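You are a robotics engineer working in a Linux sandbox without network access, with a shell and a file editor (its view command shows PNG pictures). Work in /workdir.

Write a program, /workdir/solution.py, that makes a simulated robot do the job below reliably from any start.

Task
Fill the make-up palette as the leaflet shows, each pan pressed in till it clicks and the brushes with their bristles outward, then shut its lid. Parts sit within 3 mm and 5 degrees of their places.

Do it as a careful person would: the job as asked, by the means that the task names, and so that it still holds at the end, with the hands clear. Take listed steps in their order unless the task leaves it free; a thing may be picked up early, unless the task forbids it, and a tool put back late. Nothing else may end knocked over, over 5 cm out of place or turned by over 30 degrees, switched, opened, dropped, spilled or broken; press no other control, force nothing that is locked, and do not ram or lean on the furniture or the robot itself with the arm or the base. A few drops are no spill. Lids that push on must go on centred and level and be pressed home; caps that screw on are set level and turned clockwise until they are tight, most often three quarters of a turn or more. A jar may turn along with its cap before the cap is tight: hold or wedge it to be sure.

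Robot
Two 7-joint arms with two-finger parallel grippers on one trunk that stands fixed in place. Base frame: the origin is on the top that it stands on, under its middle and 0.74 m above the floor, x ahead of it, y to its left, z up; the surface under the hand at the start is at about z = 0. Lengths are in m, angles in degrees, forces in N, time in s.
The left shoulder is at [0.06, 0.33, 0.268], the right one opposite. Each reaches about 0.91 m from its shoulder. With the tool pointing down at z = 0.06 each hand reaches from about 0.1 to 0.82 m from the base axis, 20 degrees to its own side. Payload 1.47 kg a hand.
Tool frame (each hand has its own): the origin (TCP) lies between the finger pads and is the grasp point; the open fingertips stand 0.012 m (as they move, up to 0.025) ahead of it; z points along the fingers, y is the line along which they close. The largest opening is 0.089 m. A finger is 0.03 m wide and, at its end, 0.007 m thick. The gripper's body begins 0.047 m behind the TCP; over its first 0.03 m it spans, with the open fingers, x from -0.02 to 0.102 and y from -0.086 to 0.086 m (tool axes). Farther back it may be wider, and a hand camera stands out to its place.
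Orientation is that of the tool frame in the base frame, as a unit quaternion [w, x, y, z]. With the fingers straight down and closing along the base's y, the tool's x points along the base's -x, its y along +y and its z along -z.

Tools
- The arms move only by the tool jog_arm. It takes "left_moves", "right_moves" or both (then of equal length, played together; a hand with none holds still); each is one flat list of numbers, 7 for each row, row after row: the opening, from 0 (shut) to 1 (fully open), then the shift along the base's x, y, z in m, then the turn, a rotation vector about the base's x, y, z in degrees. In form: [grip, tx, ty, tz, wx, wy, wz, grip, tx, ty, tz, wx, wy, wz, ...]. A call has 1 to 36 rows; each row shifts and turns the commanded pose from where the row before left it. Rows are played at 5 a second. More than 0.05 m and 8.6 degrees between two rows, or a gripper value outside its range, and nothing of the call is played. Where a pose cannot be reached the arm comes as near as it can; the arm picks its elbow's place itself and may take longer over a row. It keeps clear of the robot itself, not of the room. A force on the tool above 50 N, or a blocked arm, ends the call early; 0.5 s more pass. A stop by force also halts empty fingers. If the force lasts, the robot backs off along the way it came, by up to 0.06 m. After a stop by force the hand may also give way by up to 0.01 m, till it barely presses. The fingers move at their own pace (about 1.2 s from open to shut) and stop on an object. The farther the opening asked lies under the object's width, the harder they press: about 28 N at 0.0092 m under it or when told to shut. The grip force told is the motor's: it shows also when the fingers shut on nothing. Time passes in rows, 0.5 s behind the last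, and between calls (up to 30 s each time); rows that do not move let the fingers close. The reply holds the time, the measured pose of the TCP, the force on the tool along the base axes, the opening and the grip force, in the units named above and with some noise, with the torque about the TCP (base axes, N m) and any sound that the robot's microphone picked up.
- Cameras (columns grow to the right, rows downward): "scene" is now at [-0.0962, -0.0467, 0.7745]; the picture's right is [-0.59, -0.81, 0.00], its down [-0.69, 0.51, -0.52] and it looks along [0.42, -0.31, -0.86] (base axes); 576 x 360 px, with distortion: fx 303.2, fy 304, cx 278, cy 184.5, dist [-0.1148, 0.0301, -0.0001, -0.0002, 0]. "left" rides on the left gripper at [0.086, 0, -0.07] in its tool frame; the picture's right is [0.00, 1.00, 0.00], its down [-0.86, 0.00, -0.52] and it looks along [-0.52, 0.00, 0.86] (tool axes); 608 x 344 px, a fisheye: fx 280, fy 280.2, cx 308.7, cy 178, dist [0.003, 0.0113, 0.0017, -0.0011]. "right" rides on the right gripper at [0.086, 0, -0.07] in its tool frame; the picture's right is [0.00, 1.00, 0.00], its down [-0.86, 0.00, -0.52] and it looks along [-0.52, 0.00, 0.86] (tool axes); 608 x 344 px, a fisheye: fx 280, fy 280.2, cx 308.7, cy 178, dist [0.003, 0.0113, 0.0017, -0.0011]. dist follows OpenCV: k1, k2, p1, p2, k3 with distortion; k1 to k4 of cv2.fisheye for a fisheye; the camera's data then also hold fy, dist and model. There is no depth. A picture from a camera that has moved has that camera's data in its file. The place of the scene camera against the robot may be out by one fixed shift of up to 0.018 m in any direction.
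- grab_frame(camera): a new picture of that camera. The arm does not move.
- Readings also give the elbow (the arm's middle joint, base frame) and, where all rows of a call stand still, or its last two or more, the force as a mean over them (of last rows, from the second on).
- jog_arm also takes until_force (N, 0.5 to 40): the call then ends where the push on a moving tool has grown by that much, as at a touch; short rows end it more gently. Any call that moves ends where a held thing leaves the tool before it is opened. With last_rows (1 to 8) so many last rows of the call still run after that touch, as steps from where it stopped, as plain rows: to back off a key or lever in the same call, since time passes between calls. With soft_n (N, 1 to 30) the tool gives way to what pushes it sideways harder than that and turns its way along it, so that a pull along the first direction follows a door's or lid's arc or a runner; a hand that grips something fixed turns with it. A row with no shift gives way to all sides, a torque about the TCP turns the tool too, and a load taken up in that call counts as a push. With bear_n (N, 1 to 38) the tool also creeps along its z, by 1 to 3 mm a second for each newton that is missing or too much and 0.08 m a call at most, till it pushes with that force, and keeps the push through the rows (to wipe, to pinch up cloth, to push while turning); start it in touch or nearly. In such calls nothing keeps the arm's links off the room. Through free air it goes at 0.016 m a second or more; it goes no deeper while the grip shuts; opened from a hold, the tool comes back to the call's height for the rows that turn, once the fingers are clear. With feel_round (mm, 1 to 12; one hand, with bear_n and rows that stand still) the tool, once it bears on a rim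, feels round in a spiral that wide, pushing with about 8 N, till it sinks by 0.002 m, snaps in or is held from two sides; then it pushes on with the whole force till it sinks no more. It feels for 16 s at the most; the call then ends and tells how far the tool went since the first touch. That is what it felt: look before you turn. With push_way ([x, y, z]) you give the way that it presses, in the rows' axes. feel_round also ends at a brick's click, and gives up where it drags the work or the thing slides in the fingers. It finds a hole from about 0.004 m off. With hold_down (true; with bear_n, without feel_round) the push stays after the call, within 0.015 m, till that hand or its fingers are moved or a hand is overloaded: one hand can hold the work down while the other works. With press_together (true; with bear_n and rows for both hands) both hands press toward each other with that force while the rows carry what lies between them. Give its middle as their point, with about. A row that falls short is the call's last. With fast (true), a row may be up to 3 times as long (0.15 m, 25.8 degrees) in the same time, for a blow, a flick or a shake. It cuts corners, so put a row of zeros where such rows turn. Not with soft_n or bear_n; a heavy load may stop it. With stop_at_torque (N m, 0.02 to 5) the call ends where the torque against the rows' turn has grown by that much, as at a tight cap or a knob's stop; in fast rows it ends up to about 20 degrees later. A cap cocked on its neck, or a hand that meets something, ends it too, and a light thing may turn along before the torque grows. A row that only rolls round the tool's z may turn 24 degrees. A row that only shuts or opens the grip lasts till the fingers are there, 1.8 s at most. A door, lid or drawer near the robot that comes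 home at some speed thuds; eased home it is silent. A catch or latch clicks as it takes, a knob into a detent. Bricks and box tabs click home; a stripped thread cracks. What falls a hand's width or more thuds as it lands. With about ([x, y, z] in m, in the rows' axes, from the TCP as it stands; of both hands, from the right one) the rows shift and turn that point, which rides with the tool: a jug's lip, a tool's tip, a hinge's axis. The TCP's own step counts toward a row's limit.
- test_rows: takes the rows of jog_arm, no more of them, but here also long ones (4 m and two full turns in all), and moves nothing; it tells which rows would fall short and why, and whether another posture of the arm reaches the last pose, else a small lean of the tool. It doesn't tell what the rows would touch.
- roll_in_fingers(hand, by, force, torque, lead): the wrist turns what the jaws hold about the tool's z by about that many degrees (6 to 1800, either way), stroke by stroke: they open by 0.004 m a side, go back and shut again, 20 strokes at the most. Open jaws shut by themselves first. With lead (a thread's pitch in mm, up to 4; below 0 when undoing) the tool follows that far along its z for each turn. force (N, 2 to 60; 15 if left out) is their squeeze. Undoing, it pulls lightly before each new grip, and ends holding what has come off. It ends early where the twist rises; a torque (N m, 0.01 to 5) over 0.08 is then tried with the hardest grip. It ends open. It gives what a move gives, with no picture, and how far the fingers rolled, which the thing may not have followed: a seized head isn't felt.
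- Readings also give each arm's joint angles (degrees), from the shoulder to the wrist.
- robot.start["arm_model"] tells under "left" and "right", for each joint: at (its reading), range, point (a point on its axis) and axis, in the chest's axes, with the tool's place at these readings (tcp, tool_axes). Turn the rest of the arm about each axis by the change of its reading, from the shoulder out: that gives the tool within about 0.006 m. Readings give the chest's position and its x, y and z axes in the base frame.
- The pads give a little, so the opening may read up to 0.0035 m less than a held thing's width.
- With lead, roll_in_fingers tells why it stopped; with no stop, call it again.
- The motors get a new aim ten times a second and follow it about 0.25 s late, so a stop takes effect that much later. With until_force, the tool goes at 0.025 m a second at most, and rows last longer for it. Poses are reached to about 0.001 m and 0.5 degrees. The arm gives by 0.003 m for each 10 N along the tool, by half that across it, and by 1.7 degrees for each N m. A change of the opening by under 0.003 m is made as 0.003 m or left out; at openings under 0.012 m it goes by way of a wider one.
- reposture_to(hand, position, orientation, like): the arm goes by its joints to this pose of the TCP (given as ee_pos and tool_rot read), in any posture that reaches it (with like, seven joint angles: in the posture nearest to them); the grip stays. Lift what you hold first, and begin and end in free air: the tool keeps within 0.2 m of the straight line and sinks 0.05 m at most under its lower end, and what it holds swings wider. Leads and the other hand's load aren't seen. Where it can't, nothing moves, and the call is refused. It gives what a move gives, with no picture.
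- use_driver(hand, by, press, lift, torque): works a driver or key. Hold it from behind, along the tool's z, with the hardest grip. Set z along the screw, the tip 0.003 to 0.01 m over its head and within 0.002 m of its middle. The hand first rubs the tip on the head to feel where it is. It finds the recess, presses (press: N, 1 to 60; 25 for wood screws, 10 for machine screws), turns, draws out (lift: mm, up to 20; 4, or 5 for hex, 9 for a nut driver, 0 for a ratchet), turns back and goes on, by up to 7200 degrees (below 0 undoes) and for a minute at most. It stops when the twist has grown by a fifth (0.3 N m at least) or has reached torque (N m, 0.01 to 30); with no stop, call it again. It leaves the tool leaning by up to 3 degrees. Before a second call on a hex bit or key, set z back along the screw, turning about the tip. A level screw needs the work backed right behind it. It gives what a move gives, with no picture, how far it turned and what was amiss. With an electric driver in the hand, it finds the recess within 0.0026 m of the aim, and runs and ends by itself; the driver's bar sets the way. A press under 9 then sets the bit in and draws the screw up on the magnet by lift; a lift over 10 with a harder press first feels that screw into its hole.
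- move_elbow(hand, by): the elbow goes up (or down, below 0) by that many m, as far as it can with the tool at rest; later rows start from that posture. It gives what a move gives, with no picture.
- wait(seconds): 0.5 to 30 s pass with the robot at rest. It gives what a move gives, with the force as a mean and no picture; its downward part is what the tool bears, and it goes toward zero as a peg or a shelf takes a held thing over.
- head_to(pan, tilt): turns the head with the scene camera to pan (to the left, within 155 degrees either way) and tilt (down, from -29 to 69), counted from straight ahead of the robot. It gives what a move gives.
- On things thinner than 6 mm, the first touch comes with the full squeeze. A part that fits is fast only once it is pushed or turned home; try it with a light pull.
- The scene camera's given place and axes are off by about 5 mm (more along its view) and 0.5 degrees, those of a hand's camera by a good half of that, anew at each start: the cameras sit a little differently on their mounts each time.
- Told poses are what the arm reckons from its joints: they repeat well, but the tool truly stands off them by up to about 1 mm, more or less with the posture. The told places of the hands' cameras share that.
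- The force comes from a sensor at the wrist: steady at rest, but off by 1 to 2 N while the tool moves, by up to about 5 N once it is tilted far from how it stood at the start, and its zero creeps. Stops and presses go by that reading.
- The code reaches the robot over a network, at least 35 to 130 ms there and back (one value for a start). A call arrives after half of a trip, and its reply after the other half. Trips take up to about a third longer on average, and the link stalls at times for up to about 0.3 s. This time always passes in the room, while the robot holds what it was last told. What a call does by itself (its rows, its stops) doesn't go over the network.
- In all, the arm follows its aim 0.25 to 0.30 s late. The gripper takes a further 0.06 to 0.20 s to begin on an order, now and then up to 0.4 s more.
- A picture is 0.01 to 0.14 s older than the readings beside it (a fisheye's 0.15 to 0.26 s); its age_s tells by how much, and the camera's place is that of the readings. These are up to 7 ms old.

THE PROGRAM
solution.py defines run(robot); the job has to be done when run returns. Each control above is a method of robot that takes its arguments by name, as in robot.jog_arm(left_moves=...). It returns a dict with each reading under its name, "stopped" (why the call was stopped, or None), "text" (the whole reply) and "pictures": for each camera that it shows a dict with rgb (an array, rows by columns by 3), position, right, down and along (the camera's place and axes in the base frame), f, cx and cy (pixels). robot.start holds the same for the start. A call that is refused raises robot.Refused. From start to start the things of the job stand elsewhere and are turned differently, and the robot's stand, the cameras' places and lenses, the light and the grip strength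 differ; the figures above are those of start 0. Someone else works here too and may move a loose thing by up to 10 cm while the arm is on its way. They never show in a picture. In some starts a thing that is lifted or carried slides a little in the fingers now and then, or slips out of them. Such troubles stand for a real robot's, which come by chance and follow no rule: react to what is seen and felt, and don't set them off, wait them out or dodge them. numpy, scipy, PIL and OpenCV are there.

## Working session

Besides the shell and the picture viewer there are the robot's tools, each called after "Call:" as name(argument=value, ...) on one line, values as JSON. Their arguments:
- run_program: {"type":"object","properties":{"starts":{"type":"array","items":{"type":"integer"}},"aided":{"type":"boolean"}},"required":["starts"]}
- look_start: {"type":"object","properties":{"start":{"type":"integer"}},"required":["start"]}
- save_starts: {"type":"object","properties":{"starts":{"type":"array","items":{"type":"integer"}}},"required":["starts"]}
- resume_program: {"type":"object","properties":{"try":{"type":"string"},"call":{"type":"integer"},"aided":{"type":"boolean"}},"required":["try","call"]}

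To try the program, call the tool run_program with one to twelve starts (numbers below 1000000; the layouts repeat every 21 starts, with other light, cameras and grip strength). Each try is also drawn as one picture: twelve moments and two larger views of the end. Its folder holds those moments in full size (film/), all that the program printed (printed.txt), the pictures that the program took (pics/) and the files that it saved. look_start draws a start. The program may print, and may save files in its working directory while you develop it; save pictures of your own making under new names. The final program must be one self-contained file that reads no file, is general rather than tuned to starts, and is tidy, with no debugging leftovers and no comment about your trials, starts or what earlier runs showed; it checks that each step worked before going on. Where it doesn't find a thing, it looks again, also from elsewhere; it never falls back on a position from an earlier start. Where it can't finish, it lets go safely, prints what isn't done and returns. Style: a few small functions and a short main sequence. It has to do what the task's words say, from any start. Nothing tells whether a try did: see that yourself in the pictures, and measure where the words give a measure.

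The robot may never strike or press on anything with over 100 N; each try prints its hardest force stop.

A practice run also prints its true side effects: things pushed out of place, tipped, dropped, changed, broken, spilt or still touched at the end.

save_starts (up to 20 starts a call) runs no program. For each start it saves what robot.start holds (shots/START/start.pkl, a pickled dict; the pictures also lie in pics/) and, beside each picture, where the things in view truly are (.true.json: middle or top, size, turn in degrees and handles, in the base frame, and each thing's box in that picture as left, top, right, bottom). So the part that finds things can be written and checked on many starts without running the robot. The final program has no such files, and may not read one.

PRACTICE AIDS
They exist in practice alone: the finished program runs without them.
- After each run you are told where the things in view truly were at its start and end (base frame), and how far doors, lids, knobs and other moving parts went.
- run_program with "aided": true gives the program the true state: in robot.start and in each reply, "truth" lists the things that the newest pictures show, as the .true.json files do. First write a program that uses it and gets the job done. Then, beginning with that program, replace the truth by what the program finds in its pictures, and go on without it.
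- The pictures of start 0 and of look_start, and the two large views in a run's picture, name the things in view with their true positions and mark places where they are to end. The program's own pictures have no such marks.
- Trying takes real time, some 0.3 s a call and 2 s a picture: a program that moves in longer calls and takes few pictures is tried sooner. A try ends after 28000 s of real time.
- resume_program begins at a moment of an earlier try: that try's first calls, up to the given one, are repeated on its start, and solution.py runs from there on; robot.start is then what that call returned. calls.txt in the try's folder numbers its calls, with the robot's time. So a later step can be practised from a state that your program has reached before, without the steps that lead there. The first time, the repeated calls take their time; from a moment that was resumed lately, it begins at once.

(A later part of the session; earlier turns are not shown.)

Call:
run_program(starts=[41,43,51,38,35,36], aided=true)

```text
start 41: the program ran to its end; ended at 1068 s after 546 calls; force stops 1, the hardest at 50 N; side effects: none; picture: runs/039_start41/film.png
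truly, at the start (base frame, m): make-up palette middle [0.277, -0.132, 0.007], turned -81.0 degrees; pink eye brush middle [0.404, 0.106, 0.005], turned 143.0 degrees; white eye brush middle [0.204, -0.289, 0.005], turned 174.0 degrees; champagne eye shadow pan middle [0.11, -0.158, 0.006], turned 105.0 degrees; gilt eye shadow pan middle [0.02, 0.123, 0.006], turned 81.0 degrees; copper eye shadow pan middle [0.364, -0.453, 0.006], turned 8.0 degrees; cocoa eye shadow pan middle [0.196, 0.238, 0.006], turned -45.0 degrees; plum eye shadow pan middle [0.123, -0.045, 0.006], turned 116.0 degrees; frost eye shadow pan middle [0.171, -0.393, 0.006], turned -50.0 degrees; slate eye shadow pan middle [0.12, 0.175, 0.006], turned -176.0 degrees; lagoon eye shadow pan middle [0.093, -0.235, 0.006], turned 123.0 degrees; navy eye shadow pan middle [0.084, 0.044, 0.006], turned 115.0 degrees; petal blush pan middle [0.304, -0.374, 0.006], turned -83.0 degrees; poppy blush pan middle [0.214, 0.103, 0.006], turned -89.0 degrees; header card middle [0.401, 0.375, 0.104], turned -90.0 degrees; make-up palette lid middle [0.405, -0.112, 0.052], turned to 140.0 degrees (shut 0.0, open 140.0)
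truly, at the end (base frame, m): make-up palette middle [0.276, -0.134, 0.007], turned -81.0 degrees; pink eye brush middle [0.267, -0.078, 0.013], turned 99.0 degrees; white eye brush middle [0.284, -0.189, 0.013], turned -81.0 degrees; champagne eye shadow pan middle [0.301, -0.031, 0.014], turned 99.0 degrees; gilt eye shadow pan middle [0.306, -0.066, 0.014], turned 8.0 degrees; copper eye shadow pan middle [0.312, -0.101, 0.014], turned 9.0 degrees; cocoa eye shadow pan middle [0.317, -0.136, 0.014], turned 99.0 degrees; plum eye shadow pan middle [0.322, -0.171, 0.014], turned -171.0 degrees; frost eye shadow pan middle [0.222, -0.043, 0.014], turned 8.0 degrees; slate eye shadow pan middle [0.227, -0.078, 0.014], turned -81.0 degrees; moss eye shadow pan middle [0.233, -0.113, 0.014], turned 99.0 degrees; lagoon eye shadow pan middle [0.238, -0.148, 0.014], turned -171.0 degrees; navy eye shadow pan middle [0.243, -0.183, 0.014], turned -171.0 degrees; petal blush pan middle [0.33, -0.217, 0.014], turned -25.0 degrees; poppy blush pan middle [0.25, -0.23, 0.014], turned -95.0 degrees; lipstick stand plinth middle [0.381, 0.647, 0.01], turned -90.0 degrees
truly, parts that move: make-up palette lid turns from 0 (shut) to 140 (open) degrees: 140 at the start, -0 to 140 on the way, -0 at the end
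2 mishaps; The palette is filled and shut.
real 1304 cpu 173 MB 296 clock 1068.1 pics 79

start 43: the program ran to its end; ended at 566 s after 296 calls; force stops 0; side effects: none; picture: runs/039_start43/film.png
truly, at the start (base frame, m): make-up palette middle [0.278, -0.069, 0.007], turned -108.0 degrees; pink eye brush middle [0.233, 0.13, 0.005], turned 169.0 degrees; white eye brush middle [0.273, -0.375, 0.005], turned 6.0 degrees; champagne eye shadow pan middle [0.173, -0.247, 0.006], turned -168.0 degrees; gilt eye shadow pan middle [0.221, 0.218, 0.006], turned -13.0 degrees; copper eye shadow pan middle [0.442, -0.268, 0.006], turned -40.0 degrees; cocoa eye shadow pan middle [0.049, 0.195, 0.006], turned -109.0 degrees; plum eye shadow pan middle [0.3, 0.231, 0.006], turned -43.0 degrees; frost eye shadow pan middle [0.042, -0.244, 0.006], turned 26.0 degrees; slate eye shadow pan middle [0.402, 0.131, 0.006], turned 61.0 degrees; moss eye shadow pan middle [0.389, -0.241, 0.006], turned -4.0 degrees; lagoon eye shadow pan middle [0.319, -0.449, 0.006], turned 176.0 degrees; navy eye shadow pan middle [0.114, 0.171, 0.006], turned 15.0 degrees; petal blush pan middle [0.278, -0.258, 0.006], turned 158.0 degrees; poppy blush pan middle [0.089, -0.035, 0.006], turned -8.0 degrees; header card middle [0.401, 0.375, 0.104], turned -90.0 degrees
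truly, at the end (base frame, m): make-up palette middle [0.282, -0.068, 0.007], turned -106.0 degrees; pink eye brush middle [0.233, 0.13, 0.005], turned 169.0 degrees; white eye brush middle [0.273, -0.375, 0.005], turned 6.0 degrees; champagne eye shadow pan middle [0.348, 0.015, 0.014], turned 74.0 degrees; gilt eye shadow pan middle [0.338, -0.019, 0.014], turned 74.0 degrees; copper eye shadow pan middle [0.328, -0.053, 0.014], turned 74.0 degrees; cocoa eye shadow pan middle [0.318, -0.087, 0.014], turned -16.0 degrees; plum eye shadow pan middle [0.308, -0.121, 0.014], turned -106.0 degrees; frost eye shadow pan middle [0.042, -0.202, 0.006], turned 27.0 degrees; slate eye shadow pan middle [0.402, 0.131, 0.006], turned 61.0 degrees; moss eye shadow pan middle [0.389, -0.241, 0.006], turned -4.0 degrees; lagoon eye shadow pan middle [0.319, -0.449, 0.006], turned 176.0 degrees; navy eye shadow pan middle [0.114, 0.171, 0.006], turned 15.0 degrees; petal blush pan middle [0.296, -0.166, 0.014], turned 157.0 degrees; poppy blush pan middle [0.089, -0.035, 0.006], turned -8.0 degrees; lipstick stand plinth middle [0.381, 0.647, 0.01], turned -90.0 degrees
truly, parts that move: make-up palette lid turns from 0 (shut) to 140 (open) degrees: 140 at the start, 140 to 140 on the way, 140 at the end
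'] > 1900 or sum('nowhere' in p or 'no hand gets' in p for p in P) > 1: raise RuntimeError('dev abort')
                                                                                                                                            ^^^^^^^^^^^^^^^^^^^^^^^^^^^^^^^
RuntimeError: dev abort

14 mishaps; the right arm found no way
real 840 cpu 222 MB 296 clock 565.9 pics 46

start 51: the program ran to its end; ended at 1228 s after 670 calls; force stops 0; side effects: none; picture: runs/039_start51/film.png
truly, at the start (base frame, m): make-up palette middle [0.325, -0.204, 0.007], turned 175.0 degrees; pink eye brush middle [0.32, 0.014, 0.005], turned -83.0 degrees; white eye brush middle [0.137, -0.4, 0.005], turned 2.0 degrees; champagne eye shadow pan middle [0.258, -0.549, 0.006], turned 59.0 degrees; gilt eye shadow pan middle [0.246, 0.132, 0.006], turned -34.0 degrees; copper eye shadow pan middle [0.148, -0.246, 0.006], turned -134.0 degrees; cocoa eye shadow pan middle [0.493, 0.077, 0.006], turned 68.0 degrees; plum eye shadow pan middle [0.165, 0.002, 0.006], turned -146.0 degrees; frost eye shadow pan middle [0.349, -0.394, 0.006], turned -70.0 degrees; slate eye shadow pan middle [0.265, -0.019, 0.006], turned 123.0 degrees; moss eye shadow pan middle [0.392, -0.449, 0.006], turned -74.0 degrees; lagoon eye shadow pan middle [0.182, -0.318, 0.006], turned 160.0 degrees; navy eye shadow pan middle [0.421, -0.078, 0.006], turned 26.0 degrees; petal blush pan middle [0.427, -0.323, 0.006], turned 175.0 degrees; poppy blush pan middle [0.187, -0.077, 0.006], turned 151.0 degrees; make-up palette lid middle [0.314, -0.334, 0.052], turned to 140.0 degrees (shut 0.0, open 140.0)
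truly, at the end (base frame, m): make-up palette middle [0.355, -0.204, 0.007], turned 179.0 degrees; pink eye brush middle [0.411, -0.205, 0.013], turned 0.0 degrees; white eye brush middle [0.296, -0.204, 0.013], turned 180.0 degrees; champagne eye shadow pan middle [0.452, -0.245, 0.014], turned 89.0 degrees; gilt eye shadow pan middle [0.417, -0.245, 0.014], turned 90.0 degrees; copper eye shadow pan middle [0.381, -0.245, 0.014], turned 179.0 degrees; cocoa eye shadow pan middle [0.346, -0.244, 0.014], turned 90.0 degrees; plum eye shadow pan middle [0.31, -0.244, 0.014], turned 89.0 degrees; frost eye shadow pan middle [0.453, -0.165, 0.014], turned -91.0 degrees; slate eye shadow pan middle [0.418, -0.165, 0.014], turned 179.0 degrees; moss eye shadow pan middle [0.382, -0.165, 0.014], turned -1.0 degrees; lagoon eye shadow pan middle [0.347, -0.164, 0.014], turned -1.0 degrees; navy eye shadow pan middle [0.311, -0.164, 0.014], turned -1.0 degrees; petal blush pan middle [0.263, -0.243, 0.014], turned 144.0 degrees; poppy blush pan middle [0.264, -0.163, 0.014], turned 120.0 degrees; violet tester lipstick middle [0.221, 0.756, 0.043], turned -90.0 degrees
truly, parts that move: make-up palette lid turns from 0 (shut) to 140 (open) degrees: 140 at the start, -0 to 140 on the way, -0 at the end
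0 mishaps; The palette is filled and shut.
real 1542 cpu 122 MB 296 clock 1227.6 pics 112

start 38: the program ran to its end; ended at 1048 s after 583 calls; force stops 0; side effects: none; picture: runs/039_start38/film.png
truly, at the start (base frame, m): make-up palette middle [0.221, -0.395, 0.007], turned -92.0 degrees; pink eye brush middle [0.314, -0.092, 0.005], turned 73.0 degrees; white eye brush middle [0.226, -0.613, 0.005], turned -39.0 degrees; champagne eye shadow pan middle [0.045, -0.517, 0.006], turned -46.0 degrees; gilt eye shadow pan middle [0.212, -0.104, 0.006], turned -6.0 degrees; copper eye shadow pan middle [0.329, -0.655, 0.006], turned -62.0 degrees; cocoa eye shadow pan middle [0.302, -0.217, 0.006], turned -71.0 degrees; plum eye shadow pan middle [0.383, -0.258, 0.006], turned -90.0 degrees; frost eye shadow pan middle [0.357, -0.505, 0.006], turned 4.0 degrees; slate eye shadow pan middle [0.405, -0.12, 0.006], turned -15.0 degrees; moss eye shadow pan middle [0.113, -0.664, 0.006], turned -15.0 degrees; lagoon eye shadow pan middle [0.194, -0.695, 0.006], turned 107.0 degrees; navy eye shadow pan middle [0.408, -0.186, 0.006], turned 79.0 degrees; petal blush pan middle [0.401, -0.652, 0.006], turned 174.0 degrees; poppy blush pan middle [0.133, -0.192, 0.006], turned 165.0 degrees; header card middle [0.401, 0.075, 0.104], turned -90.0 degrees
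truly, at the end (base frame, m): make-up palette middle [0.243, -0.39, 0.007], turned -93.0 degrees; pink eye brush middle [0.247, -0.331, 0.013], turned 87.0 degrees; white eye brush middle [0.239, -0.447, 0.013], turned -93.0 degrees; champagne eye shadow pan middle [0.288, -0.294, 0.014], turned 87.0 degrees; gilt eye shadow pan middle [0.286, -0.329, 0.014], turned -3.0 degrees; copper eye shadow pan middle [0.284, -0.365, 0.014], turned 87.0 degrees; cocoa eye shadow pan middle [0.283, -0.4, 0.014], turned 177.0 degrees; plum eye shadow pan middle [0.281, -0.436, 0.014], turned 177.0 degrees; frost eye shadow pan middle [0.209, -0.29, 0.014], turned 87.0 degrees; slate eye shadow pan middle [0.207, -0.325, 0.014], turned -93.0 degrees; moss eye shadow pan middle [0.205, -0.36, 0.014], turned 87.0 degrees; lagoon eye shadow pan middle [0.203, -0.396, 0.014], turned -4.0 degrees; navy eye shadow pan middle [0.201, -0.431, 0.014], turned 176.0 degrees; petal blush pan middle [0.278, -0.483, 0.014], turned 170.0 degrees; poppy blush pan middle [0.198, -0.478, 0.014], turned 42.0 degrees; lipstick rack middle [0.299, 0.608, 0.008], turned -90.0 degrees
truly, parts that move: make-up palette lid turns from 0 (shut) to 140 (open) degrees: 140 at the start, -0 to 140 on the way, -0 at the end
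1 mishaps; The palette is filled and shut.
real 1317 cpu 111 MB 277 clock 1047.8 pics 88

start 35: the program ran to its end; ended at 1072 s after 615 calls; force stops 0; side effects: none; picture: runs/039_start35/film.png
truly, at the start (base frame, m): make-up palette middle [0.284, -0.124, 0.007], turned -92.0 degrees; pink eye brush middle [0.397, 0.005, 0.005], turned -76.0 degrees; white eye brush middle [0.168, -0.318, 0.005], turned -42.0 degrees; champagne eye shadow pan middle [0.138, -0.094, 0.006], turned 49.0 degrees; gilt eye shadow pan middle [0.262, 0.076, 0.006], turned -9.0 degrees; copper eye shadow pan middle [0.252, -0.489, 0.006], turned 51.0 degrees; cocoa eye shadow pan middle [0.26, 0.145, 0.006], turned 4.0 degrees; plum eye shadow pan middle [0.171, -0.028, 0.006], turned 179.0 degrees; frost eye shadow pan middle [0.231, -0.405, 0.006], turned 179.0 degrees; slate eye shadow pan middle [0.077, 0.096, 0.006], turned 92.0 degrees; moss eye shadow pan middle [0.276, -0.43, 0.006], turned 92.0 degrees; lagoon eye shadow pan middle [0.41, -0.24, 0.006], turned -158.0 degrees; navy eye shadow pan middle [0.137, 0.138, 0.006], turned 49.0 degrees; petal blush pan middle [0.423, -0.411, 0.006], turned 10.0 degrees; poppy blush pan middle [0.325, 0.047, 0.006], turned -123.0 degrees; make-up palette lid middle [0.414, -0.13, 0.052], turned to 140.0 degrees (shut 0.0, open 140.0)
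truly, at the end (base frame, m): make-up palette middle [0.291, -0.117, 0.007], turned -88.0 degrees; pink eye brush middle [0.289, -0.059, 0.013], turned 92.0 degrees; white eye brush middle [0.293, -0.174, 0.013], turned -88.0 degrees; champagne eye shadow pan middle [0.328, -0.018, 0.014], turned 92.0 degrees; gilt eye shadow pan middle [0.329, -0.053, 0.014], turned 2.0 degrees; copper eye shadow pan middle [0.331, -0.089, 0.014], turned 92.0 degrees; cocoa eye shadow pan middle [0.332, -0.124, 0.014], turned 2.0 degrees; plum eye shadow pan middle [0.333, -0.16, 0.014], turned -178.0 degrees; frost eye shadow pan middle [0.248, -0.02, 0.014], turned 92.0 degrees; slate eye shadow pan middle [0.249, -0.056, 0.014], turned 92.0 degrees; moss eye shadow pan middle [0.251, -0.091, 0.014], turned -178.0 degrees; lagoon eye shadow pan middle [0.252, -0.127, 0.014], turned 2.0 degrees; navy eye shadow pan middle [0.253, -0.162, 0.014], turned 2.0 degrees; petal blush pan middle [0.335, -0.207, 0.014], turned 72.0 degrees; poppy blush pan middle [0.255, -0.209, 0.014], turned -121.0 degrees; violet tester lipstick middle [0.221, 0.806, 0.043], turned -90.0 degrees
truly, parts that move: make-up palette lid turns from 0 (shut) to 140 (open) degrees: 140 at the start, -0 to 140 on the way, -0 at the end
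2 mishaps; The palette is filled and shut.
real 1300 cpu 75 MB 296 clock 1071.5 pics 100

start 36: the program ran to its end; ended at 1025 s after 558 calls; force stops 0; side effects: none; picture: runs/039_start36/film.png
truly, at the start (base frame, m): make-up palette middle [0.285, -0.089, 0.007], turned -103.0 degrees; pink eye brush middle [0.225, 0.122, 0.005], turned -106.0 degrees; white eye brush middle [0.352, -0.307, 0.005], turned -74.0 degrees; champagne eye shadow pan middle [0.225, -0.275, 0.006], turned 168.0 degrees; gilt eye shadow pan middle [0.426, -0.009, 0.006], turned 158.0 degrees; copper eye shadow pan middle [0.433, -0.304, 0.006], turned 163.0 degrees; cocoa eye shadow pan middle [0.071, 0.101, 0.006], turned 111.0 degrees; plum eye shadow pan middle [0.113, 0.244, 0.006], turned -116.0 degrees; frost eye shadow pan middle [0.443, -0.376, 0.006], turned -63.0 degrees; slate eye shadow pan middle [0.168, 0.1, 0.006], turned -61.0 degrees; moss eye shadow pan middle [0.26, -0.368, 0.006], turned 77.0 degrees; lagoon eye shadow pan middle [0.293, -0.285, 0.006], turned 101.0 degrees; navy eye shadow pan middle [0.332, 0.104, 0.006], turned 108.0 degrees; petal blush pan middle [0.135, -0.238, 0.006], turned 17.0 degrees; poppy blush pan middle [0.502, 0.139, 0.006], turned -56.0 degrees; make-up palette lid middle [0.412, -0.118, 0.052], turned to 140.0 degrees (shut 0.0, open 140.0)
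truly, at the end (base frame, m): make-up palette middle [0.285, -0.082, 0.007], turned -100.0 degrees; pink eye brush middle [0.294, -0.025, 0.013], turned 80.0 degrees; white eye brush middle [0.274, -0.138, 0.013], turned -100.0 degrees; champagne eye shadow pan middle [0.341, 0.008, 0.014], turned -100.0 degrees; gilt eye shadow pan middle [0.335, -0.027, 0.014], turned 80.0 degrees; copper eye shadow pan middle [0.329, -0.062, 0.014], turned 170.0 degrees; cocoa eye shadow pan middle [0.323, -0.097, 0.014], turned 80.0 degrees; plum eye shadow pan middle [0.317, -0.132, 0.014], turned 80.0 degrees; frost eye shadow pan middle [0.263, 0.022, 0.014], turned -10.0 degrees; slate eye shadow pan middle [0.256, -0.013, 0.014], turned -10.0 degrees; moss eye shadow pan middle [0.25, -0.048, 0.014], turned -100.0 degrees; lagoon eye shadow pan middle [0.244, -0.083, 0.014], turned 170.0 degrees; navy eye shadow pan middle [0.238, -0.118, 0.014], turned 80.0 degrees; petal blush pan middle [0.308, -0.178, 0.014], turned 37.0 degrees; poppy blush pan middle [0.23, -0.164, 0.014], turned -93.0 degrees; lipstick stand plinth middle [0.381, 0.647, 0.01], turned -90.0 degrees
truly, parts that move: make-up palette lid turns from 0 (shut) to 140 (open) degrees: 140 at the start, -0 to 140 on the way, -0 at the end
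3 mishaps; The palette is filled and shut.
real 1272 cpu 99 MB 298 clock 1025.3 pics 84
```

```bash
cd /workdir && cp final_v1.py solution.py; cp -r src src_bak6; python3 sm.py 039_start43 | cut -c1-170; for r in 41 35 36 38; do echo == $r; python3 sm.py 039_start$r | grep '![^T]\|brush.* p' | cut -c1-200; done; grep -h -B2 -A1 "leant\|blocked\|force on the tool\|above 50" runs/039_start41/log.txt | cut -c1-330 | head -8
```

```text
123 champagne L-15 180 1.8 t3.0 p-0.5/1
177 gilt R0 0 1.4 t3.4 p-0.3/1
220 copper R0 0 1.9 !right noway
222 copper R-15 0 3.3 s(0.7 -2.1) t1.4 p-1.2/1
261 cocoa R0 0 2.0 X !right noway
274 cocoa R0 180 1.8 X !right noway
287 cocoa L45 180 3.0 s(1.2 -2.5) t4.5 p-0.5/1
336 plum L0 180 1.6 P(1.4 1.9 0.3 0.40) t5.2 P(2.8 5. 0.4 0.35) t5.2 !plum does not meet its well lid is 140 [140.0]
401 plum R0 180 1.4 P(0.2 3.1 0.5 0.52) t4.3 p0.0/1
432 petal R0 180 1.8 !way of right arm is not clear
438 petal L0 180 0.6 t3.3 p0.1/1
482 frost None note drag frost right [0. 0.05 0. ] !right noway T0 note found frost square flipped err [-1.8 0.7 0. ] 1.
565 frost None note aside frost left -30 2.5 [0.18 0.08 0. ] !right noway
565 frost None note aside frost left -30 2.5 [0.18 0.08 0. ] !right noway
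565 frost None note aside frost left -30 2.5 [0.18 0.08 0. ] !right noway
565 frost None note aside frost left -30 2.5 [0.18 0.08 0. ] !right noway
565 frost None note aside frost left -30 2.5 [0.18 0.08 0. ] !right noway
565 frost None note aside frost left -30 2.5 [0.18 0.08 0. ] !right noway
565 frost None note aside frost left -30 2.5 [0.18 0.08 0. ] !right noway
565 frost None note aside frost left -30 2.5 [0.18 0.08 0. ] !right noway
565 frost None note aside frost left -30 2.5 [0.18 0.08 0. ] !right noway
== 41
215 copper None note aside copper right 55 3.4 [ 0.38 -0.32 0. ] !copper slipped out T0 note found copper square err [ 0.4 -0.5 0. ] 4.0
775 lagoon L0 180 0.7 !way of left arm is not clear
910 pink brush R0 0 0.9 t-0.0 p-0.3/0 p-0.1/0
954 white brush L-15 0 1.6 t0.1 p-0.5/0 p-0.7/0 lid to 90 lid is 140 [140.0] lid is 91 [91.0] shut ok !The palette is filled and shut.
== 35
361 slate R0 0 1.3 !fingers did not get hold of slate T0 note found slate square err [-0.2 1.2 0. ] -0.0
603 navy R15 180 0.9 !navy slipped out T0 note found navy square err [-0.3 1.2 0. ] 0.9
791 pink brush None note aside pink brush right 0 0.6 [0.28 0.09 0. ] lid to 140 lid to 100 lid is 102 [101.7] lid to 140 lid is 140 [140.0]
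858 pink brush R0 180 0.3 t3.7 p-0.2/0 p0.0/0
963 white brush L0 180 2.0 t3.1 p-0.2/0 p-0.1/0 lid to 90 lid is 140 [140.0] lid is 91 [90.6] shut ok !The palette is filled and shut.
== 36
223 gilt None note aside gilt left 45 2.9 [0.4 0.18 0. ] s(0.1 2.5) lid to 140 !right noway lid to 140 lid is 140 [140.0]
417 plum None note aside plum right 55 2.9 [0.4 0.18 0. ] !plum slipped out T0 note found plum square err [-1.2 1.7 0. ] 0.1
488 plum R-15 0 1.4 !plum slipped out T0 note found plum square err [-0.4 1.3 0. ] 0.6
870 pink brush R0 0 0.6 t3.3 p-0.5/0 p-0.3/0
920 white brush R0 180 1.1 P(-0.8 -0. 0.0 0.42) t2.6 p-0.4/0 p-0.5/0 P(-0.7 1.1 0.3 0.40) lid to 90 lid is 140 [140.0] lid is 92 [91.7] shut ok !The palette is filled and shut.
== 38
225 cocoa R15 0 1.8 !fingers did not get hold of cocoa T0 note found cocoa square err [-0.4 0.6 0. ] 0.8
913 pink brush L0 0 2.1 t0.2 p-0.3/0 p-0.2/0
955 white brush R-15 180 1.9 t1.3 p-0.8/0 p-0.6/0 lid to 90 lid is 140 [140.0] lid is 91 [90.7] shut ok !The palette is filled and shut.
 157.1 look 22 lower_in left
 157.1 palette [ 0.2766 -0.1331  0.0005] 278.87 err [-0.4 -1.1  0.5] -0.1 all 0.89 share 0.85
 159.6   jog left 3 None {'step': 0.002, 'until_force': 4} p [0.3, -0.0298, 0.0456] off [ 0.3  0.5 10.6] F [-0.1, -0.1, -0.2] w 0.0299 {'stopped': "stopped in row 9 (left hand): the force on the tool changed by as much as was asked; the commanded pose now lies on the row's line, as far along as the tool got", 'stopped in row 9 (
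 159.6 touch 3.7
--
 164.7   jog left 1 None {} p [0.2997, -0.0297, 0.0605] off [0.2 0.6 0.7] F [-0.1, 0.0, -0.3] w 0.0382 
 166.2   jog left 0 0 {} p [0.2998, -0.0298, 0.0603] off  F [-0.1, -0.1, -0.4] w 0.0 
 170.4   jog left 3 None {'step': 0.002, 'until_force': 24} p [0.2924, -0.0321, 0.047] off [ 3.2 -5.  20.3] F [-0.2, 1.2, 2.1] w 0.0 {'stopped': "stopped in row 18 (left hand): the force on the tool changed by as much as was asked; the commanded pose now lies on the row's line, as far along as the tool got", 'heard': 'snap', 'st
```

```bash
cd /workdir; ls; wc -l src/*; python3 sm.py 039_start43 | tail -80
```

```text
boundary.pkl
brush.pkl
build.sh
carve.py
carved.pkl
carveshow.py
crop.py
data
dev.py
dev_run.py
dev_util.py
dump.py
f1.txt
f2.txt
fake.py
feas.py
feas2.py
feas3.py
final_v1.py
ins.pkl
kin.py
kin0.py
lay.py
lg.sh
lib.py
mont.py
o1.txt
o2.txt
oldlib.py
ov.py
ovp.py
ovq.py
pics
probe_samples.pkl
rp.py
runs
rw.py
shots
sm.py
sm.sh
solution.py
src
src_bak1
src_bak2
src_bak3
src_bak4
src_bak5
src_bak6
start0
t1.py
t10.py
t11.py
t12.py
t13.py
t14.py
t2.py
t20.py
t21.py
t22.py
t23.py
t24.py
t25.py
t26.py
t27.py
t28.py
t29.py
t3.py
t30.py
t31.py
t32.py
t33.py
t34.py
t35.py
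t36.py
t37.py
t38.py
t39.py
t4.py
t40.py
t41.py
t42.py
t43.py
t44.py
t45.py
t46.py
t47.py
t48.py
t49.py
t5.py
t50.py
t51.py
t52.py
t53.py
t54.py
t55.py
t56.py
t57.py
t6.py
t60.py
t61.py
t62.py
t63.py
t64.py
t65.py
t66.py
t67.py
t68.py
t7.py
t70.py
t71.py
t72.py
t73.py
t74.py
t75.py
t76.py
t77.py
t78.py
t8.py
t80.py
t81.py
t82.py
t83.py
t84.py
t85.py
t86.py
t87.py
t88.py
t89.py
t9.py
t90.py
trk.pkl
truth.py
unused.py
util.py
vis0.py
x_abort.py
x_feel.py
x_flip.py
x_hop.py
x_probe.py
x_res.py
x_settle.py
x_slip.py
x_walk.py
   56 src/a_head.py
  144 src/b_kin.py
  248 src/c_world.py
  173 src/d_arm.py
   92 src/e_view.py
  141 src/f_find.py
  223 src/f_parts.py
  284 src/g_plan.py
  452 src/h_job.py
 1813 total

123 champagne L-15 180 1.8 t3.0 p-0.5/1
177 gilt R0 0 1.4 t3.4 p-0.3/1
220 copper R0 0 1.9 !right noway
222 copper R-15 0 3.3 s(0.7 -2.1) t1.4 p-1.2/1
261 cocoa R0 0 2.0 X !right noway
274 cocoa R0 180 1.8 X !right noway
287 cocoa L45 180 3.0 s(1.2 -2.5) t4.5 p-0.5/1
336 plum L0 180 1.6 P(1.4 1.9 0.3 0.40) t5.2 P(2.8 5. 0.4 0.35) t5.2 !plum does not meet its well lid is 140 [140.0]
401 plum R0 180 1.4 P(0.2 3.1 0.5 0.52) t4.3 p0.0/1
432 petal R0 180 1.8 !way of right arm is not clear
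438 petal L0 180 0.6 t3.3 p0.1/1
482 frost None note drag frost right [0. 0.05 0. ] !right noway T0 note found frost square flipped err [-1.8 0.7 0. ] 1.
565 frost None note aside frost left -30 2.5 [0.18 0.08 0. ] !right noway
565 frost None note aside frost left -30 2.5 [0.18 0.08 0. ] !right noway
565 frost None note aside frost left -30 2.5 [0.18 0.08 0. ] !right noway
565 frost None note aside frost left -30 2.5 [0.18 0.08 0. ] !right noway
565 frost None note aside frost left -30 2.5 [0.18 0.08 0. ] !right noway
565 frost None note aside frost left -30 2.5 [0.18 0.08 0. ] !right noway
565 frost None note aside frost left -30 2.5 [0.18 0.08 0. ] !right noway
565 frost None note aside frost left -30 2.5 [0.18 0.08 0. ] !right noway
565 frost None note aside frost left -30 2.5 [0.18 0.08 0. ] !right noway
```

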